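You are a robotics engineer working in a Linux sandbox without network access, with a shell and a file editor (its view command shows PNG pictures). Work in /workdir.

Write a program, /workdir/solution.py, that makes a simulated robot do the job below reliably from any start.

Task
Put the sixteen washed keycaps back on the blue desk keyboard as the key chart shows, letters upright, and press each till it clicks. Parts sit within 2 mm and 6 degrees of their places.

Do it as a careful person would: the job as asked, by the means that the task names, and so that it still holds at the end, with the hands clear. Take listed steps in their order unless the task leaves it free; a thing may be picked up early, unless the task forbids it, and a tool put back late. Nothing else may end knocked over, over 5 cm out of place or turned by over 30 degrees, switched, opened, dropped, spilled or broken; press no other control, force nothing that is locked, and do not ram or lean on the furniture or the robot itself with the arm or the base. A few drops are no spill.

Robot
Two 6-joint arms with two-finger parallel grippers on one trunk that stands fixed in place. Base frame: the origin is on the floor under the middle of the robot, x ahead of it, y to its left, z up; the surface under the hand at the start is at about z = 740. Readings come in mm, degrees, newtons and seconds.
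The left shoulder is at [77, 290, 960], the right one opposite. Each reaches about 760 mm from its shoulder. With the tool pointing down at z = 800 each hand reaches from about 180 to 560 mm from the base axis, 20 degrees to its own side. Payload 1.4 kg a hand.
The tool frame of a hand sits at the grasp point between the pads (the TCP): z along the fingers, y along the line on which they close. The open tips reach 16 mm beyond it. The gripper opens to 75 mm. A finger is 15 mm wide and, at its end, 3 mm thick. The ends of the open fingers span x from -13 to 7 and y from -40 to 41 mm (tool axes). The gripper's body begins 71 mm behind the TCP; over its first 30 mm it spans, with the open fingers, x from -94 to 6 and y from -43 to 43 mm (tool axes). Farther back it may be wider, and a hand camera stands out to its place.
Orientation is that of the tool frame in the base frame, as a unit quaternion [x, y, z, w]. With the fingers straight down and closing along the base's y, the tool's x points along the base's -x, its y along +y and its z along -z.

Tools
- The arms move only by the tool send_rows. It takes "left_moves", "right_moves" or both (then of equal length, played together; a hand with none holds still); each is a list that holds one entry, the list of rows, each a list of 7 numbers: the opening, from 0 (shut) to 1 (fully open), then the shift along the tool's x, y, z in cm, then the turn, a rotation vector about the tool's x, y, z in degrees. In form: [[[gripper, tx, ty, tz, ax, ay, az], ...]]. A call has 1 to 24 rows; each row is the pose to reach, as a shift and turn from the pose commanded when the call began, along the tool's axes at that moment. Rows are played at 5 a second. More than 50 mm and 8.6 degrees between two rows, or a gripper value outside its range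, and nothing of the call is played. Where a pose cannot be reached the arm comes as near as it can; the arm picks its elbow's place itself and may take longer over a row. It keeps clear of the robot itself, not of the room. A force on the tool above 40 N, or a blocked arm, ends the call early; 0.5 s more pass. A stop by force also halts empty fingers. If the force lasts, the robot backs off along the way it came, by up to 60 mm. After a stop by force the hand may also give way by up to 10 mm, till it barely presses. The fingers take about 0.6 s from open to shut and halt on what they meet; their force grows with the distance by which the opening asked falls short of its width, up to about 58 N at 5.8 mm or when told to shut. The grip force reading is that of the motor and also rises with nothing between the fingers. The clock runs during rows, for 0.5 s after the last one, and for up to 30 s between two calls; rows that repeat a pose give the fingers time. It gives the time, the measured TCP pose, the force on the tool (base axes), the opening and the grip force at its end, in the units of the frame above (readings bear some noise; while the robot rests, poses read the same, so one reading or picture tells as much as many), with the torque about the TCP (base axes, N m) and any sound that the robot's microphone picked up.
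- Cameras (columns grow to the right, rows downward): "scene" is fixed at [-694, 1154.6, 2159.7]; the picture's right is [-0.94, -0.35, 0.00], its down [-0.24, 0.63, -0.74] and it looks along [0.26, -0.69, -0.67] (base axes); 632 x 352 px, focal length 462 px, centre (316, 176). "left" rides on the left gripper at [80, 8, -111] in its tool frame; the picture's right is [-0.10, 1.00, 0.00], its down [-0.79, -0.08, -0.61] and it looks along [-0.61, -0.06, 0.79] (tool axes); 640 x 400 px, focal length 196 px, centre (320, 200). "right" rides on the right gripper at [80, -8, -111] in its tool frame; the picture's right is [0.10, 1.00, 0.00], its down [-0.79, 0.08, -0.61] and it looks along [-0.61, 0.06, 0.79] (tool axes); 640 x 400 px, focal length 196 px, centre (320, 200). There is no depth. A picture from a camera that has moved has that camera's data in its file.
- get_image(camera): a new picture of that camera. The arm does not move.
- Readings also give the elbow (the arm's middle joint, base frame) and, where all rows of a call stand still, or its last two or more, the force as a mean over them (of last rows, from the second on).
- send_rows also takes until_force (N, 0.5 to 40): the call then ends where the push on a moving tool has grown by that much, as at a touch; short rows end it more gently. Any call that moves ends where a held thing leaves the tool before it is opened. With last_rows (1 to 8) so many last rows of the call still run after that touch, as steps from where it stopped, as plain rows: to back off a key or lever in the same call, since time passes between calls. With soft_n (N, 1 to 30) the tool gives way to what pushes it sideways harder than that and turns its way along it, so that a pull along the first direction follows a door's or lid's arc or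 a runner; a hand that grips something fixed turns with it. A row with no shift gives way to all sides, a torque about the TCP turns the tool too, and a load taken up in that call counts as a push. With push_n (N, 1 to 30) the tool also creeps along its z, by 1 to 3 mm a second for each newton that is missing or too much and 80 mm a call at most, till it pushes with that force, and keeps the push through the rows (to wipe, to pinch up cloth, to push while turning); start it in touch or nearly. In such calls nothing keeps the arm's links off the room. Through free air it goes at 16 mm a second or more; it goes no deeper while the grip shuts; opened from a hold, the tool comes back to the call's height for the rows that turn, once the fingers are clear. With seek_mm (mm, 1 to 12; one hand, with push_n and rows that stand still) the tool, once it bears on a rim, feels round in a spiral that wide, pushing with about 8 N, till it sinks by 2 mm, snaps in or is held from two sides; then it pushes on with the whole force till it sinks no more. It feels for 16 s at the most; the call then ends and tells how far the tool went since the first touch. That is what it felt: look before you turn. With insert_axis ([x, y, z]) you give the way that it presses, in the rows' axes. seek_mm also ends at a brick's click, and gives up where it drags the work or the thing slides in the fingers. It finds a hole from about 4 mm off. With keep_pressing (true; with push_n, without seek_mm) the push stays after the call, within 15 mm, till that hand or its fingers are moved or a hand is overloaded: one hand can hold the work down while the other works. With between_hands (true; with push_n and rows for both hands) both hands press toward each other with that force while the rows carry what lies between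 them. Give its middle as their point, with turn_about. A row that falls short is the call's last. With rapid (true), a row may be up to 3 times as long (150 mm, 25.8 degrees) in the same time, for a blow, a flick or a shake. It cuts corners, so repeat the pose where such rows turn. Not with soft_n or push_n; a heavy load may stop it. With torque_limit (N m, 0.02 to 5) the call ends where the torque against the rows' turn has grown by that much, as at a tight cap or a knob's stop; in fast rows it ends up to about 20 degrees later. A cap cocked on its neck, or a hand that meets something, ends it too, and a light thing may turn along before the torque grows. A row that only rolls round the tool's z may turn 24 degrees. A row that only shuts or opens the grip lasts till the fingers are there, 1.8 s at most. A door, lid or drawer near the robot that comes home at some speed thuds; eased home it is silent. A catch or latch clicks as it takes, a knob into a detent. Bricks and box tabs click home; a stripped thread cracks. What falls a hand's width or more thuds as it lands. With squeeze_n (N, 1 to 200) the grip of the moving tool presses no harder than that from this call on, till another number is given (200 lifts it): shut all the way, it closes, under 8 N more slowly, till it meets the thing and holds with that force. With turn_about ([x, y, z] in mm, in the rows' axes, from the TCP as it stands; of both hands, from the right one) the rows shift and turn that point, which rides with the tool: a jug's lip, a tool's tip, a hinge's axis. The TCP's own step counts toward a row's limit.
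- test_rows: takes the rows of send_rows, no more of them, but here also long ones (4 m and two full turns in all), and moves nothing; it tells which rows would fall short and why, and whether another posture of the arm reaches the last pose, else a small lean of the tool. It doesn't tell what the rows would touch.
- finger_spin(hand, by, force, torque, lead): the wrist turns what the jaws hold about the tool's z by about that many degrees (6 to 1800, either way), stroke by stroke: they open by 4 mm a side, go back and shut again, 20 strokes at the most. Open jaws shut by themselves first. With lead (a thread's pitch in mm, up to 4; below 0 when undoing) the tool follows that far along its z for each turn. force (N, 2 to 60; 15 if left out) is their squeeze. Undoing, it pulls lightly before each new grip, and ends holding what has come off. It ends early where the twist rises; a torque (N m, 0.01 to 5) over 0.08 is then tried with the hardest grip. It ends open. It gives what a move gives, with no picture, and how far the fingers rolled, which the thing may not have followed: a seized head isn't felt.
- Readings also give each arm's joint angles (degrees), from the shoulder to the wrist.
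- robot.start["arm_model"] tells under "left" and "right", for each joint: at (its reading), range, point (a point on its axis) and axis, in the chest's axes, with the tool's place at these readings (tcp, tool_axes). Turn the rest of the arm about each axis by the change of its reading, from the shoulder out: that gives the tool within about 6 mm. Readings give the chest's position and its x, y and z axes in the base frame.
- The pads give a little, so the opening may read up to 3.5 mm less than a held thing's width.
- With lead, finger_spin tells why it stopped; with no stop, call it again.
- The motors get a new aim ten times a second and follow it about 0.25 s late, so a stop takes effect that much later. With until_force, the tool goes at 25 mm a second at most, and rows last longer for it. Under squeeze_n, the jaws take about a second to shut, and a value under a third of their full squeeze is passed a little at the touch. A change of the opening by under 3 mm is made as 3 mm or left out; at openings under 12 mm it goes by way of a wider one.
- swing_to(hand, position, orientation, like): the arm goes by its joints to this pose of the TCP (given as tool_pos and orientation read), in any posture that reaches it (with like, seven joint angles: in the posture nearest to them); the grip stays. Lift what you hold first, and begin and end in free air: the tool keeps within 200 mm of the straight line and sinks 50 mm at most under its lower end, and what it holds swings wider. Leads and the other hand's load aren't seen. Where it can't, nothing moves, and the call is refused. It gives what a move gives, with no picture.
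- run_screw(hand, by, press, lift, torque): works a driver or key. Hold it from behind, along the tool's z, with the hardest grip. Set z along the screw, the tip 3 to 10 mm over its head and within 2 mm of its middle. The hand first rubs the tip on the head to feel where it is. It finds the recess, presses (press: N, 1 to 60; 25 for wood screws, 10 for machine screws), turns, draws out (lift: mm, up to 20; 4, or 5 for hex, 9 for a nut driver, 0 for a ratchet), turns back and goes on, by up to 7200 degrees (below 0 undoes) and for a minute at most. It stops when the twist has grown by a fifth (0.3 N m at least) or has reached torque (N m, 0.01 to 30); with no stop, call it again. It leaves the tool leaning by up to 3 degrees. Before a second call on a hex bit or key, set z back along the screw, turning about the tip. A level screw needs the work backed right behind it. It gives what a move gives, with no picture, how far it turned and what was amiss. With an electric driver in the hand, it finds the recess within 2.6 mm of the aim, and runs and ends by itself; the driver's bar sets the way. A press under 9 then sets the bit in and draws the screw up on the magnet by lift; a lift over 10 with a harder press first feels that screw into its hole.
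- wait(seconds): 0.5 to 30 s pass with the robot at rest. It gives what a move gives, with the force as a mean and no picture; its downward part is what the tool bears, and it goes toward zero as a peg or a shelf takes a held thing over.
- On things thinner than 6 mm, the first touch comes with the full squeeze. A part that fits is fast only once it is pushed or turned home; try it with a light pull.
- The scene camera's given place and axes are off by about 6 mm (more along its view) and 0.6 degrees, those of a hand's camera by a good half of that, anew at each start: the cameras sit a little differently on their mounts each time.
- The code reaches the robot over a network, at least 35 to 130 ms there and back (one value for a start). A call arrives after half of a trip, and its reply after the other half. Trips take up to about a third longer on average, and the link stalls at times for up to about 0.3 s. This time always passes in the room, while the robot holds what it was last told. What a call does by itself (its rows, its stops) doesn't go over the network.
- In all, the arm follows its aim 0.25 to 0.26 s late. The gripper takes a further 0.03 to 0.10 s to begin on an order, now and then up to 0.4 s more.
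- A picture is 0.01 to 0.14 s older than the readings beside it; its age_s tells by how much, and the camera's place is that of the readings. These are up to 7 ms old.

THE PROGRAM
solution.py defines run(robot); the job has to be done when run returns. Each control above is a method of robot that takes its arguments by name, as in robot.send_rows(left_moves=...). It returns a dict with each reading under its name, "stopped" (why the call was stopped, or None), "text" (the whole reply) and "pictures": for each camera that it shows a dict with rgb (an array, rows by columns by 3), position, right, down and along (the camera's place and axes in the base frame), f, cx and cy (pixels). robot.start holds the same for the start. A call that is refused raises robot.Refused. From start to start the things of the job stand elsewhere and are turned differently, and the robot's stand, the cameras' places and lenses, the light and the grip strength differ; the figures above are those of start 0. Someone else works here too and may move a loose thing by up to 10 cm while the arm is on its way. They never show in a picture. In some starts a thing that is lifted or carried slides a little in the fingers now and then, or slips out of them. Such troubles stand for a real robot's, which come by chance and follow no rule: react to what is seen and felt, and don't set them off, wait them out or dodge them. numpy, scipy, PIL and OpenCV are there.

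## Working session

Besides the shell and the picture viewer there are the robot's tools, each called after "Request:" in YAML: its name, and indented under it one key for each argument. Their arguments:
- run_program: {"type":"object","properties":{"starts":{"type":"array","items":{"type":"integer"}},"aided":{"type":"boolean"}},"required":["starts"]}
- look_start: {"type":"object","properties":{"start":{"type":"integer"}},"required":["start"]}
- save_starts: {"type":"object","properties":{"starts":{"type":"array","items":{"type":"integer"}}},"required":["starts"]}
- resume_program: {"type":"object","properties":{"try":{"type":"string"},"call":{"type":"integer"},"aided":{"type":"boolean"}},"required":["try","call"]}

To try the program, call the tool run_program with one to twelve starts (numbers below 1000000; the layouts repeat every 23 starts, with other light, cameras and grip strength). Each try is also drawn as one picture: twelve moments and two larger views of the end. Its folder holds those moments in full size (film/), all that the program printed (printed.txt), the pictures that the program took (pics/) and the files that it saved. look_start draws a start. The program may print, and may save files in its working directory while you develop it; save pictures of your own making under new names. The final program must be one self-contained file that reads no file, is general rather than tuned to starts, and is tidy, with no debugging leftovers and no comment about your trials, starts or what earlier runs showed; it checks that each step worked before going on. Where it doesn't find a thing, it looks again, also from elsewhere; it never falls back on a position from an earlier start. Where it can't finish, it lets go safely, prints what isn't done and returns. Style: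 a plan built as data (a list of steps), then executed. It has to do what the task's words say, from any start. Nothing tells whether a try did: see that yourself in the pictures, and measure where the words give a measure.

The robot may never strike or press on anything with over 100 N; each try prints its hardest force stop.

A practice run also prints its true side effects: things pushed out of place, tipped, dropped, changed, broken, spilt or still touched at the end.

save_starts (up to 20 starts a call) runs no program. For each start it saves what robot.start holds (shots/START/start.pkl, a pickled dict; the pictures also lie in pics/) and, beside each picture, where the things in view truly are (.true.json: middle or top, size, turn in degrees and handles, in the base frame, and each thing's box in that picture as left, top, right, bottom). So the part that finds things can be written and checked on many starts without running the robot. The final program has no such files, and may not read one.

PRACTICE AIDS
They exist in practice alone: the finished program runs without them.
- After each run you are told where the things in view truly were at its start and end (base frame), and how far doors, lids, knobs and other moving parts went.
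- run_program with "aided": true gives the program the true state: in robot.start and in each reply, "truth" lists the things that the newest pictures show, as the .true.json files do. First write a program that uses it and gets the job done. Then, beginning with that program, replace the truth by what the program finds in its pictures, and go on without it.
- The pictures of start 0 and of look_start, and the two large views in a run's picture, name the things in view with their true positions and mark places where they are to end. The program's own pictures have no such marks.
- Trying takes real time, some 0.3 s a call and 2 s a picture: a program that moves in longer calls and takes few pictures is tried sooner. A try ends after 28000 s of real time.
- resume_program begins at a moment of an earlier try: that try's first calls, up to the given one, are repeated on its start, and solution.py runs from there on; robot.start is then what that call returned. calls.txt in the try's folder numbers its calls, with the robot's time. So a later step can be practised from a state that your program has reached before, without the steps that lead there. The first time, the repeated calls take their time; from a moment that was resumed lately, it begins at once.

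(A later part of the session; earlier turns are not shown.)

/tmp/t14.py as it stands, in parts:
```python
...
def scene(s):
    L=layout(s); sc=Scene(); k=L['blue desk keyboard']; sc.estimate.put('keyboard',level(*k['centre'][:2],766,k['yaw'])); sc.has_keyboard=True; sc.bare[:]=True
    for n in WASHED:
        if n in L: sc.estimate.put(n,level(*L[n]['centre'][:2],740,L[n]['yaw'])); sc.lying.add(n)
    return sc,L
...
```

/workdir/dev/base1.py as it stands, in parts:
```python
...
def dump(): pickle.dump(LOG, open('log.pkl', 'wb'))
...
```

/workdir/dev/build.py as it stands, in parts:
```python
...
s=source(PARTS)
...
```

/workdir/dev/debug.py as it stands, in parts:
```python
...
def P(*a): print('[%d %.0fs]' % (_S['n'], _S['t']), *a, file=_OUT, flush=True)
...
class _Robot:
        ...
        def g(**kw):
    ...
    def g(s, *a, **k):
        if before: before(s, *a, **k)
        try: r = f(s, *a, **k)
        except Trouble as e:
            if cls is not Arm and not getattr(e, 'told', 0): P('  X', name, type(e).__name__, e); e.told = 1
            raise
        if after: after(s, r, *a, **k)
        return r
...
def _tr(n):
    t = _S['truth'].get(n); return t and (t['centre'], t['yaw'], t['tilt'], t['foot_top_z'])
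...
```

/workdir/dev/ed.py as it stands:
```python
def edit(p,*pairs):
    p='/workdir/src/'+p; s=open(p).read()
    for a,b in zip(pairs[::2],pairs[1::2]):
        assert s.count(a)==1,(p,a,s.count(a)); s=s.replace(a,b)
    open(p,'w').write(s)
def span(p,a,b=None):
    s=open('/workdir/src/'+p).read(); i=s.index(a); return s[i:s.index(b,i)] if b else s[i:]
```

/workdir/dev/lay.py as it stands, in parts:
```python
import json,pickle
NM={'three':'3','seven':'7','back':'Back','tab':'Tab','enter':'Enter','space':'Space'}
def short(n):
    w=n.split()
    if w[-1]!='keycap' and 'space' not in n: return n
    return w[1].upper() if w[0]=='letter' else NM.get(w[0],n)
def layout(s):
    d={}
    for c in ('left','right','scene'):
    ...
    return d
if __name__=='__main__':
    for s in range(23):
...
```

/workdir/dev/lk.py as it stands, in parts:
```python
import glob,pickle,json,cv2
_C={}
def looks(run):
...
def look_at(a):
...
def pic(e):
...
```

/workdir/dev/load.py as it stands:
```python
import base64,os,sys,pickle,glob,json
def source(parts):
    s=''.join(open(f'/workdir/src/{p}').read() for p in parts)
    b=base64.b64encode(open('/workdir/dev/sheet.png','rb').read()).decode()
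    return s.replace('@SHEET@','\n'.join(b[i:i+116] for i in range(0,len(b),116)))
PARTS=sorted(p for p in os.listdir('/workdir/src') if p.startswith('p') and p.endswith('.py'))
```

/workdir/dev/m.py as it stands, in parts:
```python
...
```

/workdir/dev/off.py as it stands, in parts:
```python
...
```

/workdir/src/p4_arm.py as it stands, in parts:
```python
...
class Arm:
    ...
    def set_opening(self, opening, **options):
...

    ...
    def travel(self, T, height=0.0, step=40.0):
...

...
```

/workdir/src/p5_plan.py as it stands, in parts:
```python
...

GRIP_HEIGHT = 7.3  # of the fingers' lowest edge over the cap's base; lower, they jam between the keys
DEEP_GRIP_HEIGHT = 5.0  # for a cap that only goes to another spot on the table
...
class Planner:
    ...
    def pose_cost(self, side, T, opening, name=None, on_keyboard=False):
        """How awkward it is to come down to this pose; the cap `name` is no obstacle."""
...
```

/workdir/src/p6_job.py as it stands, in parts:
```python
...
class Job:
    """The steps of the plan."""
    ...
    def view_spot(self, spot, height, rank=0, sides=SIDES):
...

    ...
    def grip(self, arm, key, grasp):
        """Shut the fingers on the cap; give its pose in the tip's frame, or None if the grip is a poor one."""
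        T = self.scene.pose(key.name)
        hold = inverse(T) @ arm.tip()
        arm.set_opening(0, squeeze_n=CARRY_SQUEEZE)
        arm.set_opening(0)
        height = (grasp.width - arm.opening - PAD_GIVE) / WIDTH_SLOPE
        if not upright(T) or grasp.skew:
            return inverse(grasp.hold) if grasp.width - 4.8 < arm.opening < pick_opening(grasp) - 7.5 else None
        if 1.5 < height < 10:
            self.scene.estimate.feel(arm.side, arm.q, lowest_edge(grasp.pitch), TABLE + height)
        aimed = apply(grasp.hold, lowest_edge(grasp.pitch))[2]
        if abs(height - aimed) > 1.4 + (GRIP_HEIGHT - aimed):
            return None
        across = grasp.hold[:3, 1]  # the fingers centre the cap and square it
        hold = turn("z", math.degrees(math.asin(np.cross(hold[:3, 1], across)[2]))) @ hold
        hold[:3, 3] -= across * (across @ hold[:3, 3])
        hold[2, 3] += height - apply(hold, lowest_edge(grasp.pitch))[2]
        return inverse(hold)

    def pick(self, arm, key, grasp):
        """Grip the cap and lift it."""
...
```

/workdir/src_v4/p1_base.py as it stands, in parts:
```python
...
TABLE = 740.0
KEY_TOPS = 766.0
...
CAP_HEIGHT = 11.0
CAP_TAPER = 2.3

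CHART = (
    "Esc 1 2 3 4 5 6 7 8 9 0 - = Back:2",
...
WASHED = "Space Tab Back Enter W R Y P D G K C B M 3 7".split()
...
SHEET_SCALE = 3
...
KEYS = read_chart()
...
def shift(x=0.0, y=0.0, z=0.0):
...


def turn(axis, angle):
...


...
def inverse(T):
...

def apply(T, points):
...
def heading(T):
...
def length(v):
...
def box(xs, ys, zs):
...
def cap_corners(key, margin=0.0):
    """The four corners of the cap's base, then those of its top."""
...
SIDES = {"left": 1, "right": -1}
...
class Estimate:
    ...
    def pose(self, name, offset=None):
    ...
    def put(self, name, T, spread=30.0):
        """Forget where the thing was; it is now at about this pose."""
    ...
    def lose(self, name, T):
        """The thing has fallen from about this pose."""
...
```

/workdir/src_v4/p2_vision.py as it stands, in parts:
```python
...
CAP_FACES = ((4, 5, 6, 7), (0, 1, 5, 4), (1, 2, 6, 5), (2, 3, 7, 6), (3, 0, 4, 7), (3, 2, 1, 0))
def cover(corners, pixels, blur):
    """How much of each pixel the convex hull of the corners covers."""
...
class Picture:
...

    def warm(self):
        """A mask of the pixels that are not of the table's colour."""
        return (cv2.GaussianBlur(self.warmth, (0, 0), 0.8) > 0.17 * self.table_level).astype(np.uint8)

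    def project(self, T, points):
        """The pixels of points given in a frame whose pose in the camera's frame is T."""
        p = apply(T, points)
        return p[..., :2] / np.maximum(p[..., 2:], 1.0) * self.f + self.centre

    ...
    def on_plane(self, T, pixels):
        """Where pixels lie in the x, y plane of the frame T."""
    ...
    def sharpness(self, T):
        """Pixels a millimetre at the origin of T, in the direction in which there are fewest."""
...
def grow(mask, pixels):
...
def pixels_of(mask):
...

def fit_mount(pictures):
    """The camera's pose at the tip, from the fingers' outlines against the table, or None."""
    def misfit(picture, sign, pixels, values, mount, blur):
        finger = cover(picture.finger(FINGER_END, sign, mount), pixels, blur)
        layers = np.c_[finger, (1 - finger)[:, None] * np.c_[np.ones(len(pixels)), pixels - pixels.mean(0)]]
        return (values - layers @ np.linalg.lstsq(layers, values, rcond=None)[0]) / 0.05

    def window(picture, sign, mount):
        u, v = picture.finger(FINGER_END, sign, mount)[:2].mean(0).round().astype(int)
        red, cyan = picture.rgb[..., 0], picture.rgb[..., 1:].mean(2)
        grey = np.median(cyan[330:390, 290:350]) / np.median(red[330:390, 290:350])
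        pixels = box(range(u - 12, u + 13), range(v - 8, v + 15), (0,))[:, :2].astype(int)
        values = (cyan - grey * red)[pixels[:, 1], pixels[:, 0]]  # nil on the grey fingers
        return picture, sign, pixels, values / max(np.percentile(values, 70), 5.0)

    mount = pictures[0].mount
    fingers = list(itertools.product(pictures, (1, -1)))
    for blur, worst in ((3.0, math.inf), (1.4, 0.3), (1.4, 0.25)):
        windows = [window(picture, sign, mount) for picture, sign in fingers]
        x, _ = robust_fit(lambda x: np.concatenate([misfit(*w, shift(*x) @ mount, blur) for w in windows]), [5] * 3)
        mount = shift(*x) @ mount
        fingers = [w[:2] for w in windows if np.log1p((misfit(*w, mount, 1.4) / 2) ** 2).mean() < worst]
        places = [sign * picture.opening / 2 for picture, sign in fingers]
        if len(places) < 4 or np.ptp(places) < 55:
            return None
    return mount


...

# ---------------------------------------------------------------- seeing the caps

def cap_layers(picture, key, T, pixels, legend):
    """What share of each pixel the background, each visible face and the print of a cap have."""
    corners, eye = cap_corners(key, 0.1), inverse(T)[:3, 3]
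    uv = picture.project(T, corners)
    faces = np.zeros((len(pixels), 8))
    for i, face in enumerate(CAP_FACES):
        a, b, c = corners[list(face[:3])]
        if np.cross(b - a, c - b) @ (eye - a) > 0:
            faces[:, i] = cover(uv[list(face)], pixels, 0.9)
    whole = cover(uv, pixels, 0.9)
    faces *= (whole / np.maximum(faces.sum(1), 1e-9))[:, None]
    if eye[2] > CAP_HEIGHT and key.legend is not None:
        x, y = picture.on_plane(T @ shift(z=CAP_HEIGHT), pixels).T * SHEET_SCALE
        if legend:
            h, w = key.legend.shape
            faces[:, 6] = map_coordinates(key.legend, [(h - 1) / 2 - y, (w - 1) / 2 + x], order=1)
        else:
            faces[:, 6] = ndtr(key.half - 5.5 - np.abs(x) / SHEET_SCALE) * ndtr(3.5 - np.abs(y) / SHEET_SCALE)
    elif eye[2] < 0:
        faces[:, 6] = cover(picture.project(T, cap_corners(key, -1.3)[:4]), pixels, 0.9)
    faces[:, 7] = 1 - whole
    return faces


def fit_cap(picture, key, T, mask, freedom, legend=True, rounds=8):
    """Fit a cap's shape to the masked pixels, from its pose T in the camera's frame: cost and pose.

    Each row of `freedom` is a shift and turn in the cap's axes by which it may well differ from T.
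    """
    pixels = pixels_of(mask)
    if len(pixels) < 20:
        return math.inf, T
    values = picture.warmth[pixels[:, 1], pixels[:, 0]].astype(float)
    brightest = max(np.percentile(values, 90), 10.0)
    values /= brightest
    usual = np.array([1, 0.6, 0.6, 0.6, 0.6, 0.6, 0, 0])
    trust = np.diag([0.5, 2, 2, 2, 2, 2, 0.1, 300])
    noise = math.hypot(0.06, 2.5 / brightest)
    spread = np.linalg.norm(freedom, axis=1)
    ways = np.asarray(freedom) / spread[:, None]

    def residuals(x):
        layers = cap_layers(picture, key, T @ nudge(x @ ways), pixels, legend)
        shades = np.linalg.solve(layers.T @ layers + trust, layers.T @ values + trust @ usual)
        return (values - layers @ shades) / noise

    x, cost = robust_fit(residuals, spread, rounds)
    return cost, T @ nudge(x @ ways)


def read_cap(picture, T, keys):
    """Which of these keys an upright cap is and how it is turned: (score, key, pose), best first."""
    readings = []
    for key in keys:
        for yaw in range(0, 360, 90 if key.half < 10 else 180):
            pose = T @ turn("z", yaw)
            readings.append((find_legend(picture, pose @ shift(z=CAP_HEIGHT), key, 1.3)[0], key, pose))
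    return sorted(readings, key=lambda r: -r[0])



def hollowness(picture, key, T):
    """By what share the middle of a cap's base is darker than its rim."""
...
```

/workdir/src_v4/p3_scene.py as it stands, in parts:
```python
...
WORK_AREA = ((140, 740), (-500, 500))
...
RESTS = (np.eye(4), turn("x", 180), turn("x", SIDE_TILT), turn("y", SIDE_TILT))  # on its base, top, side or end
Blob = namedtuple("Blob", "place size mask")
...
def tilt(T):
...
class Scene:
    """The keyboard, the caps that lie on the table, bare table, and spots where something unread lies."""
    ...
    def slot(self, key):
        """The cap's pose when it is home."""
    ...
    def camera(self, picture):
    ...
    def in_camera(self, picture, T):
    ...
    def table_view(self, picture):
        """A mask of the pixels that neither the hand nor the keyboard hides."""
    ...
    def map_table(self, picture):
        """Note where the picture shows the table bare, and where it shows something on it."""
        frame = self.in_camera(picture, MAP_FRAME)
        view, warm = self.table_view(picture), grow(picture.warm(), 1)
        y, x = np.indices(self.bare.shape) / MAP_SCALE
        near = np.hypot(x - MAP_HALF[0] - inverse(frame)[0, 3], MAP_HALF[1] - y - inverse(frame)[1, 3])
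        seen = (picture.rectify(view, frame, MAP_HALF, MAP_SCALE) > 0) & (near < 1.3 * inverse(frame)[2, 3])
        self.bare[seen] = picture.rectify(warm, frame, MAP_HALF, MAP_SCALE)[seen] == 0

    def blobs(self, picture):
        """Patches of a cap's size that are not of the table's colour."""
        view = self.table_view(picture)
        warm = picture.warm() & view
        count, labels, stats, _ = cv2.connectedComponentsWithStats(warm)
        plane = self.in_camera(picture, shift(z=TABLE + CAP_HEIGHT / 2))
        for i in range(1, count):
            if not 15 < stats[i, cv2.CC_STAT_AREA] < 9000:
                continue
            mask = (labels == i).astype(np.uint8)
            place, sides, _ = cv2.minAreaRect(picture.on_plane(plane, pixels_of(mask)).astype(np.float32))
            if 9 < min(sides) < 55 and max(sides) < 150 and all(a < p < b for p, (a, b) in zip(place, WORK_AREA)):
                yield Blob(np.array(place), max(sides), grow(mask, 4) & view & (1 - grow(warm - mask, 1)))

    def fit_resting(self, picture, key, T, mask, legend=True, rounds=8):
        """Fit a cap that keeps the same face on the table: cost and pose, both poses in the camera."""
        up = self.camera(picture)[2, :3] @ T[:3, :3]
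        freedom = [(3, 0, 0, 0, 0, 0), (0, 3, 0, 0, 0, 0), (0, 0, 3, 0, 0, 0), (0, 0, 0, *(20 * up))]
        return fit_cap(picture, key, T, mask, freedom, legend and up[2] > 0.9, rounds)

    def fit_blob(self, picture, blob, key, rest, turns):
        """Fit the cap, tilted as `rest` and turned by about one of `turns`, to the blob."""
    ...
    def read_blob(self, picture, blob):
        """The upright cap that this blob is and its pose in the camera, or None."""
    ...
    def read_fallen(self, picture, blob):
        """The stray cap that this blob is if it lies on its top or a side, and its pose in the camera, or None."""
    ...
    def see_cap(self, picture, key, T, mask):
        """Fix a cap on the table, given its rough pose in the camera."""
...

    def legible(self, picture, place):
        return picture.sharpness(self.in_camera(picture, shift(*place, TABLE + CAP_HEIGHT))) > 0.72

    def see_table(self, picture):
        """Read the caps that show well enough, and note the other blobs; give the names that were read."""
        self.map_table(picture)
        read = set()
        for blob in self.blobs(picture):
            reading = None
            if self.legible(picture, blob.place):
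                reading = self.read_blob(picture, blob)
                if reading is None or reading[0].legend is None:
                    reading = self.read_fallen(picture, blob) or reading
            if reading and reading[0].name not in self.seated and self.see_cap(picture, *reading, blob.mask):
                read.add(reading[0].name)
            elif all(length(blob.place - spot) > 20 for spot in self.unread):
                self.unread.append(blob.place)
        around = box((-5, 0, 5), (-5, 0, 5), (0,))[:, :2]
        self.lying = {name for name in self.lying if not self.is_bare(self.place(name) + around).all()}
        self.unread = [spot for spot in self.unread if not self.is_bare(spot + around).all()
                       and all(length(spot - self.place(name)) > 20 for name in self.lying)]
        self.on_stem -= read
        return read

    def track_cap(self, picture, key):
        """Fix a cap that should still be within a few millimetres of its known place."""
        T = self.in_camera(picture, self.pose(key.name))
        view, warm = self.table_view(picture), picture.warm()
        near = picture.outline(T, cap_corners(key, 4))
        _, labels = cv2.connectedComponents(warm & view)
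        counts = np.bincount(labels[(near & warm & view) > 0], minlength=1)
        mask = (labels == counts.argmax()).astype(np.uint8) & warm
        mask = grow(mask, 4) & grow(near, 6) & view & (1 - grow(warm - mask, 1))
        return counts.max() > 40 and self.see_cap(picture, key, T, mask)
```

```bash
cd /workdir && cat > /tmp/e2.py <<'E'
exec(open('/workdir/dev/ed.py').read())
edit('p2_vision.py',
'''def fit_mount(''','''def patches(mask):
    """A mask for each connected part of this mask that is neither a speck nor huge."""
    count, labels, stats, _ = cv2.connectedComponentsWithStats(mask.astype(np.uint8))
    return [(labels == i).astype(np.uint8) for i in range(1, count) if 12 < stats[i, cv2.CC_STAT_AREA] < 9000]


def split(patch):
    """The parts of a patch that hang together only by necks, as touching caps do."""
    depth = cv2.distanceTransform(patch, cv2.DIST_L2, 5)
    for share in np.arange(0.2, 0.9, 0.08):
        cores = patches(depth > share * depth.max())
        if len(cores) > 1:
            nearest = np.argmin([cv2.distanceTransform(1 - core, cv2.DIST_L2, 5) for core in cores], 0)
            return [patch & (nearest == i) for i in range(len(cores))]
    return []


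def fit_mount(''',
'''    return sorted(readings, key=lambda r: -r[0])


''','''    return sorted(readings, key=lambda r: -r[0])

''')
edit('p3_scene.py',
span('p3_scene.py','    def blobs(','    def fit_resting('),
'''    def blob(self, picture, patch, view):
        """A patch that is not of the table's colour as a blob, or None if it cannot be a cap."""
        plane = self.in_camera(picture, shift(z=TABLE + CAP_HEIGHT / 2))
        place, sides, _ = cv2.minAreaRect(picture.on_plane(plane, pixels_of(patch)).astype(np.float32))
        if 9 < min(sides) < 70 and max(sides) < 190 and all(a < p < b for p, (a, b) in zip(place, WORK_AREA)):
            return Blob(np.array(place), max(sides), grow(patch, 4) & view & 1 - grow(picture.warm & view & 1 - patch, 1))
        return None

''',
span('p3_scene.py','    def see_table(','        around = box('),
'''    def see_blob(self, picture, blob):
        """Read a blob and fix the cap that it is; give its name, or None."""
        reading = self.read_blob(picture, blob)
        if reading is None or reading[0].legend is None:
            reading = self.read_fallen(picture, blob) or reading
        if reading and reading[0].name not in self.seated and self.see_cap(picture, *reading, blob.mask):
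            return reading[0].name
        return None

    def see_table(self, picture):
        """Read the caps that show well enough, and note the other blobs; give the names that were read."""
        self.map_table(picture)
        view, read = self.table_view(picture), set()
        waiting = patches(picture.warm & view)
        while waiting:
            patch = waiting.pop()
            blob = self.blob(picture, patch, view)
            if blob is None:
                continue
            legible = picture.sharpness(self.in_camera(picture, shift(*blob.place, TABLE + CAP_HEIGHT))) > 0.72
            if legible and (name := self.see_blob(picture, blob)):
                read.add(name)
            elif legible and (parts := split(patch)):
                waiting += parts
            elif all(length(blob.place - spot) > 20 for spot in self.unread):
                self.unread.append(blob.place)
''',
span('p3_scene.py','    def legible(','    def see_table('),'',
'grow(picture.warm(), 1)','grow(picture.warm, 1)',
'self.table_view(picture), picture.warm()\n','self.table_view(picture), picture.warm\n')
edit('p2_vision.py', span('p2_vision.py','\n    def warm(self)','\n    def project('),
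'''        self.warm = (cv2.GaussianBlur(self.warmth, (0, 0), 0.8) > 0.17 * self.table_level).astype(np.uint8)
''')
E
python3 /tmp/e2.py && cat /tmp/t10.py | head -30
```

```text
import sys
exec(open('/workdir/dev/off.py').read()); exec(open('/workdir/dev/lk.py').read())
old={}; exec(''.join(open('/workdir/src_v2/'+p).read() for p in PARTS[:4]).replace('@SHEET@',SHEET_PNG),old)
import collections,time
def scene_of(e):
    sc=Scene(); sc.estimate.put('keyboard',e['board']); sc.has_keyboard=True; sc.seated=e['seated']; sc.camera=lambda p:e['tip']@p.mount; return sc
if __name__=='__main__':
  R=[]
  for r in sys.argv[1:]:
    LK=[e for e in looks(r) if e['board'] is not None and not e['load']]
    for e in LK[:260:3]:
        p=pic(e); sc=scene_of(e)
        for b in sc.blobs(p):
            if not sc.legible(p,b.place): continue
            t=[(n,t) for n,t in e['truth'].items() if n in WASHED and length(np.array(t['centre'][:2])-b.place)<15 and t['tilt']<5]
            if not t or t[0][0]=='Space': continue
            n,t=t[0]; key=KEYS[n]; keys=[KEYS[k] for k in WASHED if KEYS[k].half==key.half]
            c,T=sc.fit_blob(p,b,key,np.eye(4),range(0,90,15) if key.half<10 else range(0,180,10))
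            if c>0.5: continue
            row=[n]
            for f in (old['read_cap'],read_cap):
                rd=f(p,T,keys); ok=rd[0][1].name==n and abs((heading(sc.camera(p)@rd[0][2])-t['yaw']+180)%360-180)<20
                row+=[ok,rd[0][0],rd[1][0]]
            R.append(row)
  A=np.array([r[1:] for r in R],float); print(len(A))
  for o in (0,3):
    ok,a,b=A[:,o:o+3].T; acc=(a>0.75)&(1-b>1.5*(1-a)); print('accepted',acc.sum(),'wrong accepted',(acc&(ok==0)).sum(),'wrong',(ok==0).sum(),[(R[i][0],round(a[i],2),round(b[i],2)) for i in np.nonzero(ok==0)[0]][:12], collections.Counter(R[i][0] for i in np.nonzero(~acc)[0]))
```

```bash
cd /workdir && cat > dev/sc.py <<'E'
exec(open('/workdir/dev/off.py').read()); exec(open('/workdir/dev/lk.py').read())
def scene_of(e):
    sc=Scene(); sc.estimate.put('keyboard',e['board']); sc.has_keyboard=True; sc.seated=set(e['seated']); cam=e['tip']@e['mount']
    sc.camera=lambda p:cam
    def see(picture,name,rough,*a): sc.estimate.put(name,rough); return True
    sc.estimate.see=see
    return sc
E
cat > /tmp/b4.py <<'E'
exec(open('/workdir/dev/sc.py').read())
import time
def test(run,a,b,name,last):
    for e in [e for e in looks(run) if a<=e['n']<=b]:
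        sc=scene_of(e); sc.estimate.lose(name,shift(*last)); t=time.time(); r=sc.see_table(pic(e))
        tr=e['truth'].get(name)
        print(e['n'],sorted(r),'%.1fs'%(time.time()-t), name in r and (sc.place(name).round(),round(tilt(sc.pose(name))),round(heading(sc.pose(name)))), tr and (tr['centre'][:2],tr['tilt'],tr['yaw']))
test('039_start14',404,440,'C',(420,180))
L=[e for e in looks('023_start16') if e['n']>597]; print([e['n'] for e in L][:12], L[0]['board'][:2,3])
test('023_start16',598,630,'Space',apply(L[0]['board'],(130,90,0))[:2])
E
python3 /tmp/b4.py
```

```text
404 ['7', 'B', 'C'] 1.0s (array([326., 175.]), 102, 115) ([321.0, 171.0], 104, 26.0)
407 ['C', 'Space', 'Tab'] 2.2s (array([322., 174.]), 102, 115) ([321.0, 171.0], 104, 26.0)
410 ['B', 'C', 'Space', 'Tab'] 1.0s (array([320., 175.]), 102, 115) ([321.0, 171.0], 104, 26.0)
413 ['B', 'C', 'M', 'Space'] 1.1s (array([320., 177.]), 102, 115) ([321.0, 171.0], 104, 26.0)
416 ['C', 'M', 'Space'] 1.7s (array([220.,   7.]), 180, 72) ([321.0, 171.0], 104, 26.0)
419 [] 0.0s False None
422 ['Space'] 0.3s False ([321.0, 171.0], 104, 26.0)
425 ['C'] 0.8s (array([319., 168.]), 102, 117) ([321.0, 171.0], 104, 26.0)
428 ['D'] 0.2s False None
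431 ['Enter'] 0.6s False ([321.0, 171.0], 104, 26.0)
434 ['W'] 0.6s False ([321.0, 171.0], 104, 26.0)
437 ['Enter', 'M'] 0.5s False ([321.0, 171.0], 104, 26.0)
440 ['B', 'C'] 0.8s (array([327., 173.]), 102, 116) ([321.0, 171.0], 104, 26.0)
[603, 606, 609, 612, 615, 618, 621, 624, 627, 630, 633, 636] [ 515.54 -102.43]
603 [] 0.0s False ([606.0, -246.0], 180, 74.0)
606 [] 1.4s False ([606.0, -246.0], 180, 74.0)
609 ['7', 'W'] 0.4s False None
612 ['K'] 3.4s False ([606.0, -246.0], 180, 74.0)
615 [] 0.0s False None
618 [] 0.0s False ([606.0, -246.0], 180, 74.0)
621 [] 0.2s False ([606.0, -246.0], 180, 74.0)
624 ['7', 'W'] 0.4s False None
627 [] 1.4s False ([606.0, -246.0], 180, 74.0)
630 ['K'] 0.2s False ([606.0, -246.0], 180, 74.0)
```

```bash
cd /workdir && python3 dev/m.py 1.5 3 160,40,480,270 023_start16:603 023_start16:606 023_start16:612 023_start16:621 023_start16:627 023_start16:630
cat > /tmp/b5.py <<'E'
exec(open('/workdir/dev/sc.py').read())
for n in (606,612,627):
    e=look_at('023_start16:%d'%n); sc=scene_of(e); p=pic(e); view=sc.table_view(p); key=KEYS['Space']
    for pa in patches(p.warm&view):
        for q in [pa]+split(pa):
            b=sc.blob(p,q,view)
            if b is None or length(b.place-(606,-246))>80: continue
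            print(n,q.sum(),b.place.round(),round(b.size), 'sharp %.2f'%p.sharpness(sc.in_camera(p,shift(*b.place,751))))
            if b.size>100:
                f=[sc.fit_blob(p,b,key,r,range(0,360,5)) for r in RESTS]; print('   ',[round(x[0],2) for x in f],hollowness(p,key,f[1][1]))
E
python3 /tmp/b5.py
```

```text
606 3040 [ 627. -231.] 122 sharp 0.80
    [1.3, 1.44, 1.38, 1.74] -1.3543482
612 3937 [ 622. -233.] 114 sharp 0.98
    [1.2, 1.31, 1.11, 1.62] -30.015217
612 3579 [ 614. -231.] 115 sharp 1.00
    [0.69, 0.67, 0.58, 1.66] -31.389877
612 358 [ 626. -282.] 23 sharp 0.80
627 2562 [ 627. -234.] 123 sharp 0.73
    [1.31, 1.44, 1.4, 1.73] 0.84698963
627 1868 [ 619. -214.] 89 sharp 0.79
627 694 [ 617. -276.] 49 sharp 0.64
```

View /workdir/v/a.png

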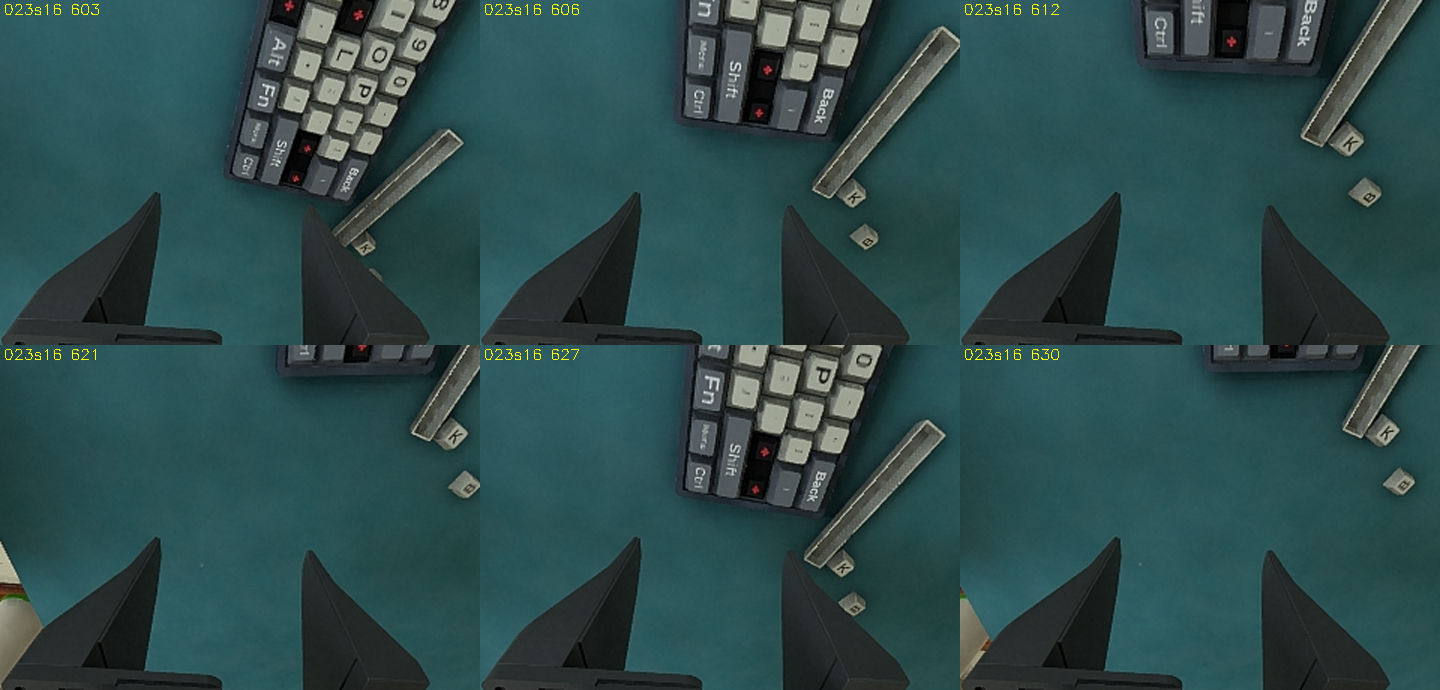

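```bash
cd /workdir && cat > /tmp/b6.py <<'E'
exec(open('/workdir/dev/sc.py').read())
ims=[]
for n in (606,612,630):
    e=look_at('023_start16:%d'%n); sc=scene_of(e); p=pic(e); view=sc.table_view(p); key=KEYS['Space']
    for pa in patches(p.warm&view):
        for q in ([pa] if n==606 else split(pa)):
            b=sc.blob(p,q,view)
            if b is None or length(b.place-(606,-246))>80 or b.size<80: continue
            c,T=sc.fit_blob(p,b,key,RESTS[1],range(0,360,5)); print(n,c,(sc.camera(p)@T)[:3,3],heading(sc.camera(p)@T))
            w=np.clip(p.warmth*3,0,255).astype(np.uint8); im=cv2.cvtColor(cv2.resize(w,None,fx=3,fy=3,interpolation=cv2.INTER_NEAREST),cv2.COLOR_GRAY2BGR)
            im[cv2.resize(b.mask,None,fx=3,fy=3,interpolation=cv2.INTER_NEAREST)>0,0]=120
            uv=(p.project(T,cap_corners(key))*3+1).astype(np.int32); cv2.polylines(im,[uv[:4]],True,(0,0,255)); cv2.polylines(im,[uv[4:]],True,(0,255,0))
            u,v=(p.project(T,(0,0,0))*3).astype(int); im=np.pad(im,((250,250),(250,250),(0,0))); ims.append(im[v:v+500,u+30:u+470])
cv2.imwrite('/workdir/v/a.png',np.hstack(ims))
E
python3 /tmp/b6.py
```

```text
606 1.4448434509489414 [ 627.4  -229.02  753.34] 74.33922028250362
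612 0.6730813685452514 [ 613.72 -229.31  751.91] -103.97355068571231
630 0.6966012644781726 [ 610.18 -242.14  748.72] 75.95504789799642
```

View /workdir/v/a.png

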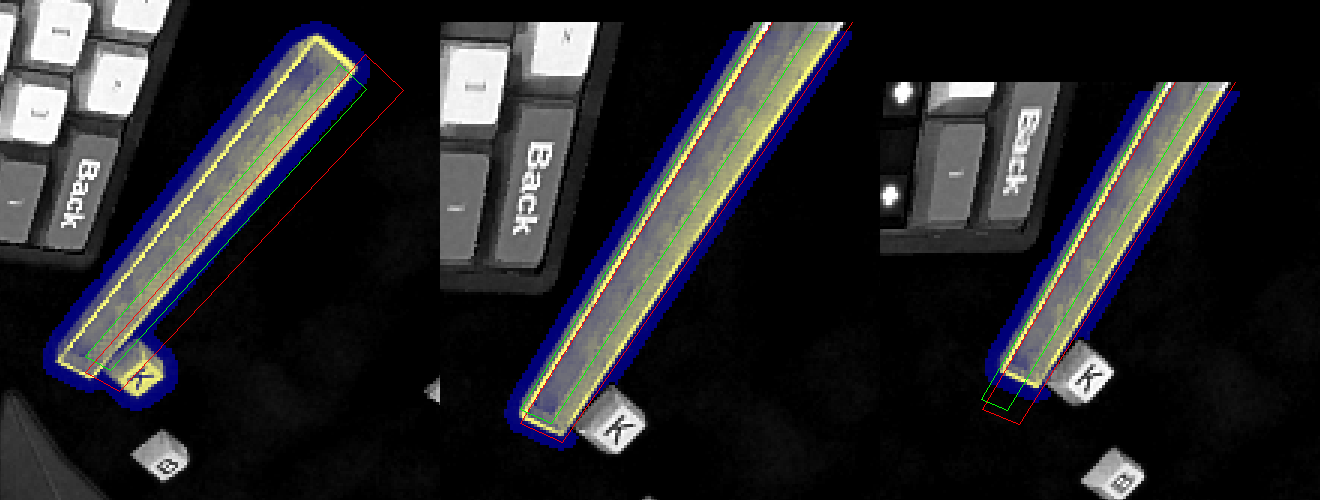

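```bash
cd /workdir && cp src/p2_vision.py /tmp/p2_old.py && cat > /tmp/e3.py <<'E'
exec(open('/workdir/dev/ed.py').read())
edit('p2_vision.py', span('p2_vision.py','def cap_layers(','def fit_cap('),
'''def face_layers(picture, T, corners, pixels, inside=False):
    """What share of each pixel the faces of a cap's shape have, as seen from without or from within."""
    eye, uv = inverse(T)[:3, 3], picture.project(T, corners)
    faces = np.zeros((len(pixels), len(CAP_FACES)))
    for i, face in enumerate(CAP_FACES):
        a, b, c = corners[list(face[:3])]
        if (np.cross(b - a, c - b) @ (eye - a) > 0) != inside:
            faces[:, i] = cover(uv[list(face)], pixels, 0.9)
    return faces * (cover(uv[:4] if inside else uv, pixels, 0.9) / np.maximum(faces.sum(1), 1e-9))[:, None]


def cap_layers(picture, key, T, pixels, legend):
    """What share of each pixel the faces of a cap, its print and the background have."""
    faces, ink = face_layers(picture, T, cap_corners(key, 0.1), pixels), np.zeros(len(pixels))
    background, eye_height = 1 - faces.sum(1), inverse(T)[2, 3]
    if eye_height < 0:
        hollow = face_layers(picture, T, cap_corners(key, -CAP_WALL), pixels, inside=True)
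        faces += hollow
        faces[:, -1] -= hollow.sum(1)
    elif eye_height > CAP_HEIGHT and key.legend is not None:
        x, y = picture.on_plane(T @ shift(z=CAP_HEIGHT), pixels).T
        if legend:
            h, w = key.legend.shape
            ink = map_coordinates(key.legend, [(h - 1) / 2 - y * SHEET_SCALE, (w - 1) / 2 + x * SHEET_SCALE], order=1)
        else:
            ink = ndtr(key.half - 5.5 - np.abs(x)) * ndtr(3.5 - np.abs(y))
    return np.c_[faces, ink, background]


''')
edit('p1_base.py','CAP_TAPER = 2.3\n','CAP_TAPER = 2.3\nCAP_WALL = 1.3\n')
E
python3 /tmp/e3.py && cat > /tmp/b7.py <<'E'
exec(open('/workdir/dev/sc.py').read())
import glob,collections
# gather blobs of fallen caps (and some upright ones) with truth
S=[];cnt=collections.Counter()
for d in sorted(glob.glob('/workdir/runs/0*/log.pkl')):
    run=d.split('/')[-2]
    if run<'019': continue
    try: L=looks(run)
    except Exception: continue
    for e in L:
        if e.get('board') is None or e['load'] or 'seated' not in e: continue
        for n,t in e['truth'].items():
            if n not in WASHED or t['centre'][2]>756: continue
            kind='up' if t['tilt']<5 else 'top' if t['tilt']>170 else 'side' if 95<t['tilt']<110 else None
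            k=(run,n,kind,tuple(t['centre'][:2]))
            if kind is None or cnt[k]>=(1 if kind=='up' else 4) or (kind=='up' and (e['n']%7 or run<'038')): continue
            sc=scene_of(e)
            T=sc.in_camera(type('P',(),dict(mount=e['mount'])),shift(*t['centre']))
            if T[2,3]<40 or length(T[:3,3])>230: continue
            p=pic(e); view=sc.table_view(p)
            if p.sharpness(T)<0.75: continue
            for pa in patches(p.warm&view):
                b=sc.blob(p,pa,view)
                if b is not None and length(b.place-t['centre'][:2])<16 and -6<b.size-2*KEYS[n].half<16:
                    cnt[k]+=1; S.append((run,e['n'],n,kind,t['yaw'],b.place)); break
print(collections.Counter((s[3],KEYS[s[2]].half) for s in S)); pickle.dump(S,open('/tmp/fallen.pkl','wb'))
E
time python3 /tmp/b7.py
```

```text
Counter({('up', 9.0): 68, ('top', 18.525000000000002): 11, ('top', 9.0): 9, ('up', 18.525000000000002): 7, ('up', 20.906250000000004): 7, ('up', 13.762500000000001): 6, ('side', 18.525000000000002): 5, ('side', 9.0): 5, ('up', 59.00625): 4})
real	0m9.770s
user	0m9.016s
sys	0m0.472s
```

```bash
cd /workdir && cat > /tmp/b8.py <<'E'
exec(open('/workdir/dev/sc.py').read())
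S=pickle.load(open('/tmp/fallen.pkl','rb'))
S=[s for s in S if s[3]!='up']+[s for s in S if s[3]=='up'][::4]
new=cap_layers; g=dict(globals()); exec(open('/tmp/p2_old.py').read().split('# ---------------------------------------------------------------- seeing the caps')[1],g); old=g['cap_layers']
for run,n,name,kind,yaw,place in S:
    e=look_at('%s:%d'%(run,n)); sc=scene_of(e); p=pic(e); view=sc.table_view(p); key=KEYS[name]
    b=min((b for b in (sc.blob(p,pa,view) for pa in patches(p.warm&view)) if b is not None),key=lambda b:length(b.place-place))
    o=''
    for cap_layers in (old,new):
        f=[sc.fit_blob(p,b,key,r,range(0,360,15 if key.half<30 else 5)) for r in RESTS]
        o+=' | '+' '.join('%.2f'%x[0] for x in f)+' h%5.2f'%hollowness(p,key,f[1][1])
    print(run[:3],n,name,kind,o)
E
python3 /tmp/b8.py
```

```text
019 1415 B top  | 0.19 0.28 0.98 0.98 h 0.52 | 0.19 0.16 0.97 0.97 h 0.50
019 1418 B top  | 0.45 0.28 0.80 0.80 h 0.38 | 0.45 0.24 0.77 0.77 h 0.38
019 1579 B top  | 0.45 0.26 0.80 0.79 h 0.42 | 0.45 0.20 0.78 0.78 h 0.38
019 2538 B top  | 0.53 0.28 0.56 0.56 h 0.27 | 0.53 0.21 0.49 0.49 h 0.26
019 172 Back top  | 0.43 0.31 0.75 0.76 h 0.40 | 0.43 0.23 0.75 0.76 h 0.38
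019 294 Back top  | 0.49 0.30 0.64 1.06 h 0.31 | 0.49 0.22 0.62 1.03 h 0.30
019 692 Back top  | 0.43 0.27 0.59 0.87 h 0.38 | 0.43 0.19 0.56 0.87 h 0.41
019 695 Back top  | 0.51 0.35 0.61 0.85 h 0.27 | 0.51 0.30 0.59 0.88 h 0.28
019 699 Back top  | 0.51 0.41 0.64 0.89 h 0.26 | 0.51 0.41 0.62 0.87 h 0.19
019 888 Back top  | 0.55 0.40 0.52 0.95 h 0.19 | 0.55 0.30 0.51 0.93 h 0.17
019 961 3 top  | 0.45 0.28 0.83 0.82 h 0.47 | 0.45 0.16 0.82 0.81 h 0.45
019 1093 3 top  | 0.25 0.30 1.02 1.03 h 0.52 | 0.25 0.18 0.97 0.98 h 0.51
019 1097 3 top  | 0.48 0.29 0.86 0.86 h 0.44 | 0.48 0.20 0.85 0.85 h 0.43
019 1360 3 top  | 0.76 0.40 0.83 0.83 h 0.26 | 0.76 0.28 0.72 0.72 h 0.24
019 1417 Back top  | 0.43 0.49 0.32 1.14 h-4.49 | 0.43 0.19 0.27 1.13 h 0.21
019 1420 Back top  | 0.47 0.33 0.53 0.95 h 0.40 | 0.47 0.18 0.52 0.92 h 0.40
019 1560 Back top  | 0.38 0.59 0.51 1.01 h-2.74 | 0.38 0.58 0.39 1.00 h-9.40
019 1563 Back top  | 0.44 0.55 0.53 1.04 h 0.10 | 0.44 0.40 0.49 0.99 h-0.34
038 416 Back top  | 0.26 0.16 0.65 0.56 h 0.51 | 0.26 0.12 0.65 0.73 h 0.50
038 444 Back side  | 0.33 0.60 0.11 1.03 h-2.17 | 0.33 0.37 0.11 0.91 h-1.23
038 449 Back side  | 0.26 0.57 0.07 1.27 h-7.72 | 0.26 0.29 0.07 1.25 h-31.83
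038 451 Back side  | 0.25 0.52 0.09 1.23 h-10.13 | 0.25 0.49 0.09 1.41 h-25.55
038 453 Back side  | 0.20 0.47 0.07 1.35 h-14.24 | 0.20 0.49 0.07 1.25 h-41.90
038 469 Back side  | 0.29 0.50 0.09 1.03 h-1.73 | 0.29 0.36 0.08 1.01 h-2.09
038 947 7 side  | 0.38 0.63 0.07 0.07 h-4.77 | 0.38 0.72 0.07 0.07 h-18.89
039 320 P top  | 1.06 0.62 0.63 0.64 h 0.05 | 1.06 0.62 0.63 0.63 h 0.04
039 341 P side  | 0.47 0.68 0.07 0.07 h-1.69 | 0.47 0.59 0.07 0.07 h-2.44
039 362 P side  | 0.57 0.73 0.12 0.12 h-2.51 | 0.57 0.27 0.12 0.12 h-0.60
039 364 P side  | 0.58 0.68 0.14 0.14 h-2.00 | 0.58 0.32 0.14 0.14 h-0.81
039 369 P side  | 0.51 0.81 0.15 0.15 h-2.09 | 0.51 0.50 0.13 0.13 h-0.99
038 63 7 up  | 0.68 0.71 0.70 0.70 h-68.58 | 0.69 0.70 0.75 0.75 h-36.86
038 154 G up  | 0.30 0.80 0.78 0.78 h-0.83 | 0.30 0.73 0.75 0.75 h-0.92
038 322 3 up  | 0.37 0.99 0.99 0.99 h-1.07 | 0.37 0.99 0.97 0.97 h-1.12
038 546 W up  | 0.21 0.42 0.41 0.41 h-0.38 | 0.21 0.42 0.39 0.39 h-0.37
038 161 Enter up  | 0.19 0.38 0.29 1.47 h-0.34 | 0.19 0.38 0.28 1.43 h-0.33
038 210 B up  | 0.29 0.49 0.48 0.48 h-0.62 | 0.29 0.48 0.45 0.45 h-0.54
038 644 R up  | 0.26 0.51 0.41 0.41 h-0.52 | 0.26 0.50 0.40 0.40 h-0.53
038 455 Tab up  | 0.24 0.52 0.97 1.00 h-2.17 | 0.24 0.49 0.73 1.00 h-1.74
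038 63 M up  | 0.16 0.41 0.49 0.49 h-1.17 | 0.16 0.38 0.47 0.47 h-0.98
038 112 7 up  | 0.19 0.67 0.66 0.66 h-0.76 | 0.19 0.61 0.59 0.59 h-0.71
038 273 C up  | 0.15 0.32 0.37 0.37 h-1.70 | 0.15 0.29 0.37 0.37 h-1.55
038 70 Y up  | 0.21 0.31 0.44 0.44 h-0.36 | 0.21 0.28 0.44 0.44 h-0.32
038 224 P up  | 0.28 0.61 0.46 0.46 h-2.43 | 0.28 0.53 0.44 0.44 h-2.65
038 511 K up  | 0.21 0.45 0.57 0.49 h-0.56 | 0.21 0.46 0.44 0.36 h-0.57
038 140 Space up  | 0.08 0.38 0.32 1.65 h-0.63 | 0.08 0.33 0.32 1.62 h-0.65
038 231 B up  | 0.26 0.64 0.76 0.76 h-0.61 | 0.26 0.62 0.73 0.73 h-0.59
038 427 Back up  | 0.98 1.05 0.98 0.86 h-0.03 | 0.95 1.02 0.98 0.84 h 0.14
038 84 Back up  | 0.23 0.48 0.62 0.99 h-0.82 | 0.23 0.45 0.61 0.99 h-0.81
038 119 Enter up  | 0.21 0.40 0.71 1.19 h-1.03 | 0.21 0.37 0.71 1.18 h-1.05
038 210 B up  | 0.16 0.41 0.56 0.56 h-0.45 | 0.16 0.38 0.55 0.55 h-0.45
038 406 Back up  | 0.31 0.56 0.68 0.86 h-0.89 | 0.31 0.51 0.68 0.79 h-0.95
038 791 K up  | 0.23 0.45 0.31 0.31 h-1.04 | 0.23 0.41 0.28 0.28 h-0.89
039 196 Y up  | 0.17 0.34 0.26 0.26 h-0.75 | 0.17 0.33 0.24 0.24 h-0.80
```

```bash
cd /workdir && python3 /tmp/b6.py && cat > /tmp/e4.py <<'E'
exec(open('/workdir/dev/ed.py').read())
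edit('p5_plan.py','GRIP_HEIGHT = 7.3','GRIP_HEIGHT = 7.0')
edit('p6_job.py','> 1.4 + (GRIP_HEIGHT - aimed)','> 1.2 + (GRIP_HEIGHT - aimed)')
E
python3 /tmp/e4.py; cat > dev/drop.py <<'E'
import random
_R = random.Random(5); _N = [0]
def _drop(s, arm, key, move):
    if _N[0] >= 7: raise RuntimeError('enough')
    s.pick(arm, key, move.grasp)
    home = s.scene.slot(key) @ inverse(arm.load.pose)
    for _ in range(200):
        spot = apply(s.scene.pose('keyboard'), (-120 + 40 * ((_N[0] * 3) % 7) + _R.uniform(-8, 8), _R.uniform(-40, 40), 0))
        T = shift(*spot[:2], KEY_TOPS + 25) @ turn('z', _R.uniform(-180, 180)) @ shift(*-home[:3, 3]) @ home @ turn('y', _R.choice((0, 0, 20, -20, 35, -35)))
        if s.planner.pose_cost(arm.side, T, 30, on_keyboard=True) < 2: break
    arm.travel(T, T[2, 3], step=25)
    arm.load = None; arm.set_opening(30); _N[0] += 1; s.scene.seated.add(key.name); _S.setdefault('dropped', set()).add(key.name)
    s.scene.seated -= _S['dropped']
    for rank in range(3): s.view_spot(spot[:2], 835, rank)
    P('  DROPPED', key.name, _tr(key.name))
    raise SystemError
Job.insert = _drop
_seat0 = Job.seat
def _seat1(s, name, limit):
    try: _seat0(s, name, limit)
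    except SystemError: pass
Job.seat = _seat1
def make_plan():
    return [*((Job.measure_fingers, side) for side in SIDES), (Job.find_keyboard,), *((Job.learn_arm, side) for side in SIDES), (Job.find_caps, WASHED),
            *((Job.seat, n, 3.5) for n in 'W Tab R Y P Back D G K C B M 3 7'.split())]
E
python3 dev/build.py dev/drop.py
```

```text
606 1.2416745398014586 [ 627.82 -229.12  746.57] 76.48920262760905
612 0.5640344923381352 [ 613.46 -229.05  752.31] -103.97814595538284
630 0.6259829566687994 [ 608.98 -240.61  751.44] -104.0274098728293
1867 lines
```

Request:
run_program:
  starts: [0,28,36]
  aided: true

```text
start 0: the program ran to its end; ended at 786 s after 363 calls; force stops 0; side effects: none; picture: runs/040_start0/film.png
truly, at the start (base frame, mm): blue desk keyboard middle [335.0, 152.0, 753.0], turned -82.0 degrees; three keycap middle [349.0, -50.0, 745.0], turned 21.0 degrees; seven keycap middle [383.0, 368.0, 745.0], turned -117.0 degrees; back keycap middle [285.0, -187.0, 745.0], turned -177.0 degrees; tab keycap middle [500.0, -84.0, 745.0], turned 105.0 degrees; letter w keycap middle [374.0, -231.0, 745.0], turned -125.0 degrees; letter r keycap middle [471.0, 137.0, 745.0], turned -90.0 degrees; letter y keycap middle [537.0, 97.0, 745.0], turned -118.0 degrees; letter p keycap middle [562.0, -247.0, 745.0], turned -61.0 degrees; letter d keycap middle [579.0, 165.0, 745.0], turned -118.0 degrees; letter g keycap middle [437.0, -89.0, 745.0], turned -143.0 degrees; letter k keycap middle [477.0, 88.0, 745.0], turned -147.0 degrees; enter keycap middle [502.0, -137.0, 745.0], turned 167.0 degrees; letter c keycap middle [503.0, 13.0, 745.0], turned 1.0 degrees; letter b keycap middle [498.0, 192.0, 745.0],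 turned 15.0 degrees; letter m keycap middle [632.0, 7.0, 745.0], turned -170.0 degrees
truly, at the end (base frame, mm): blue desk keyboard middle [335.0, 152.0, 753.0], turned -82.0 degrees; three keycap middle [349.0, -50.0, 745.0], turned 21.0 degrees; seven keycap middle [383.0, 368.0, 745.0], turned -117.0 degrees; back keycap middle [321.0, 173.0, 776.0], turned -101.0 degrees; tab keycap middle [500.0, -84.0, 745.0], turned 105.0 degrees; letter w keycap middle [374.0, -231.0, 745.0], turned -125.0 degrees; letter r keycap middle [338.0, 315.0, 748.0], turned 94.0 degrees; letter y keycap middle [325.0, 164.0, 769.0], turned 174.0 degrees; letter p keycap middle [393.0, 43.0, 764.0], turned -7.0 degrees; letter d keycap middle [342.0, 60.0, 772.0], turned -12.0 degrees; letter g keycap middle [327.0, 242.0, 772.0], turned 101.0 degrees; letter k keycap middle [331.0, 118.0, 769.0], turned 117.0 degrees; enter keycap middle [502.0, -137.0, 745.0], turned 167.0 degrees; letter c keycap middle [503.0, 13.0, 745.0], turned 1.0 degrees; letter b keycap middle [498.0, 192.0, 745.0], turned 15.0 degrees; letter m keycap middle [632.0, 7.0, 745.0], turned -170.0 degrees
CRASH

start 28: the program ran to its end; ended at 639 s after 297 calls; force stops 0; side effects: none; picture: runs/040_start28/film.png
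truly, at the start (base frame, mm): blue desk keyboard middle [472.0, 100.0, 753.0], turned -90.0 degrees; three keycap middle [367.0, -40.0, 745.0], turned -137.0 degrees; seven keycap middle [302.0, 229.0, 745.0], turned -77.0 degrees; back keycap middle [273.0, 45.0, 745.0], turned 131.0 degrees; tab keycap middle [622.0, 37.0, 745.0], turned -158.0 degrees; letter w keycap middle [549.0, 18.0, 745.0], turned -95.0 degrees; letter r keycap middle [572.0, 223.0, 745.0], turned -122.0 degrees; letter y keycap middle [456.0, 301.0, 745.0], turned 69.0 degrees; letter p keycap middle [566.0, -43.0, 745.0], turned -10.0 degrees; letter d keycap middle [377.0, 81.0, 745.0], turned -116.0 degrees; letter g keycap middle [399.0, -102.0, 745.0], turned -130.0 degrees; enter keycap middle [279.0, 110.0, 745.0], turned 142.0 degrees; letter c keycap middle [672.0, 88.0, 745.0], turned 100.0 degrees; letter b keycap middle [469.0, -105.0, 745.0], turned -131.0 degrees; letter m keycap middle [342.0, 126.0, 745.0], turned 22.0 degrees; space bar middle [580.0, 349.0, 745.0], turned 149.0 degrees
truly, at the end (base frame, mm): blue desk keyboard middle [472.0, 100.0, 753.0], turned -90.0 degrees; three keycap middle [367.0, -40.0, 745.0], turned -137.0 degrees; back keycap middle [273.0, 45.0, 745.0], turned 131.0 degrees; tab keycap middle [622.0, 37.0, 745.0], turned -158.0 degrees; letter w keycap middle [447.0, 228.0, 772.0], turned -172.0 degrees; letter r keycap middle [453.0, 114.0, 761.0], turned 90.0 degrees; letter y keycap middle [511.0, -25.0, 768.0], turned -72.0 degrees; letter p keycap middle [566.0, -43.0, 745.0], turned -10.0 degrees; letter d keycap middle [363.0, 148.0, 748.0], turned 44.0 degrees; letter g keycap middle [458.0, 14.0, 769.0], turned -95.0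 degrees; letter k keycap middle [694.0, -147.0, 745.0], turned -94.0 degrees; enter keycap middle [279.0, 110.0, 745.0], turned 142.0 degrees; letter c keycap middle [672.0, 88.0, 745.0], turned 100.0 degrees; letter b keycap middle [468.0, 178.0, 772.0], turned -76.0 degrees; letter m keycap middle [479.0, 45.0, 772.0], turned 73.0 degrees; space bar middle [580.0, 349.0, 745.0], turned 149.0 degrees
CRASH

start 36: the program ran to its end; ended at 633 s after 295 calls; force stops 0; side effects: none; picture: runs/040_start36/film.png
truly, at the start (base frame, mm): blue desk keyboard middle [356.0, 92.0, 753.0], turned -91.0 degrees; three keycap middle [552.0, 159.0, 745.0], turned -51.0 degrees; seven keycap middle [454.0, 318.0, 745.0], turned 121.0 degrees; back keycap middle [259.0, -204.0, 745.0], turned 130.0 degrees; tab keycap middle [433.0, -168.0, 745.0], turned -63.0 degrees; letter w keycap middle [476.0, -100.0, 745.0], turned 86.0 degrees; letter r keycap middle [592.0, 396.0, 745.0], turned -49.0 degrees; letter y keycap middle [605.0, 353.0, 745.0], turned -111.0 degrees; letter p keycap middle [649.0, 106.0, 745.0], turned -47.0 degrees; letter d keycap middle [504.0, 143.0, 745.0], turned 99.0 degrees; letter g keycap middle [538.0, 72.0, 745.0], turned 46.0 degrees; letter k keycap middle [615.0, 21.0, 745.0], turned -116.0 degrees; enter keycap middle [502.0, 272.0, 745.0], turned -175.0 degrees; letter c keycap middle [436.0, -106.0, 745.0], turned 139.0 degrees; letter b keycap middle [452.0, -36.0, 745.0], turned 34.0 degrees; letter m keycap middle [456.0, 67.0, 745.0], turned 121.0 degrees
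truly, at the end (base frame, mm): blue desk keyboard middle [356.0, 92.0, 753.0], turned -91.0 degrees; three keycap middle [552.0, 159.0, 745.0], turned -51.0 degrees; back keycap middle [391.0, -32.0, 762.0], turned -90.0 degrees; tab keycap middle [433.0, -168.0, 745.0], turned -63.0 degrees; letter w keycap middle [476.0, -100.0, 745.0], turned 86.0 degrees; letter r keycap middle [339.0, 220.0, 772.0], turned -143.0 degrees; letter y keycap middle [422.0, 74.0, 748.0], turned 5.0 degrees; letter p keycap middle [649.0, 106.0, 745.0], turned -47.0 degrees; letter d keycap middle [315.0, 140.0, 762.0], turned 159.0 degrees; letter g keycap middle [538.0, 72.0, 745.0], turned 46.0 degrees; letter k keycap middle [615.0, 21.0, 745.0], turned -116.0 degrees; letter c keycap middle [373.0, -1.0, 772.0], turned -156.0 degrees; letter b keycap middle [383.0, 172.0, 769.0], turned -57.0 degrees; letter m keycap middle [360.0, 61.0, 771.0], turned -85.0 degrees; space bar middle [642.0, -119.0, 745.0], turned 95.0 degrees; key chart middle [793.0, 133.0, 873.0], turned -89.0 degrees
CRASH
```

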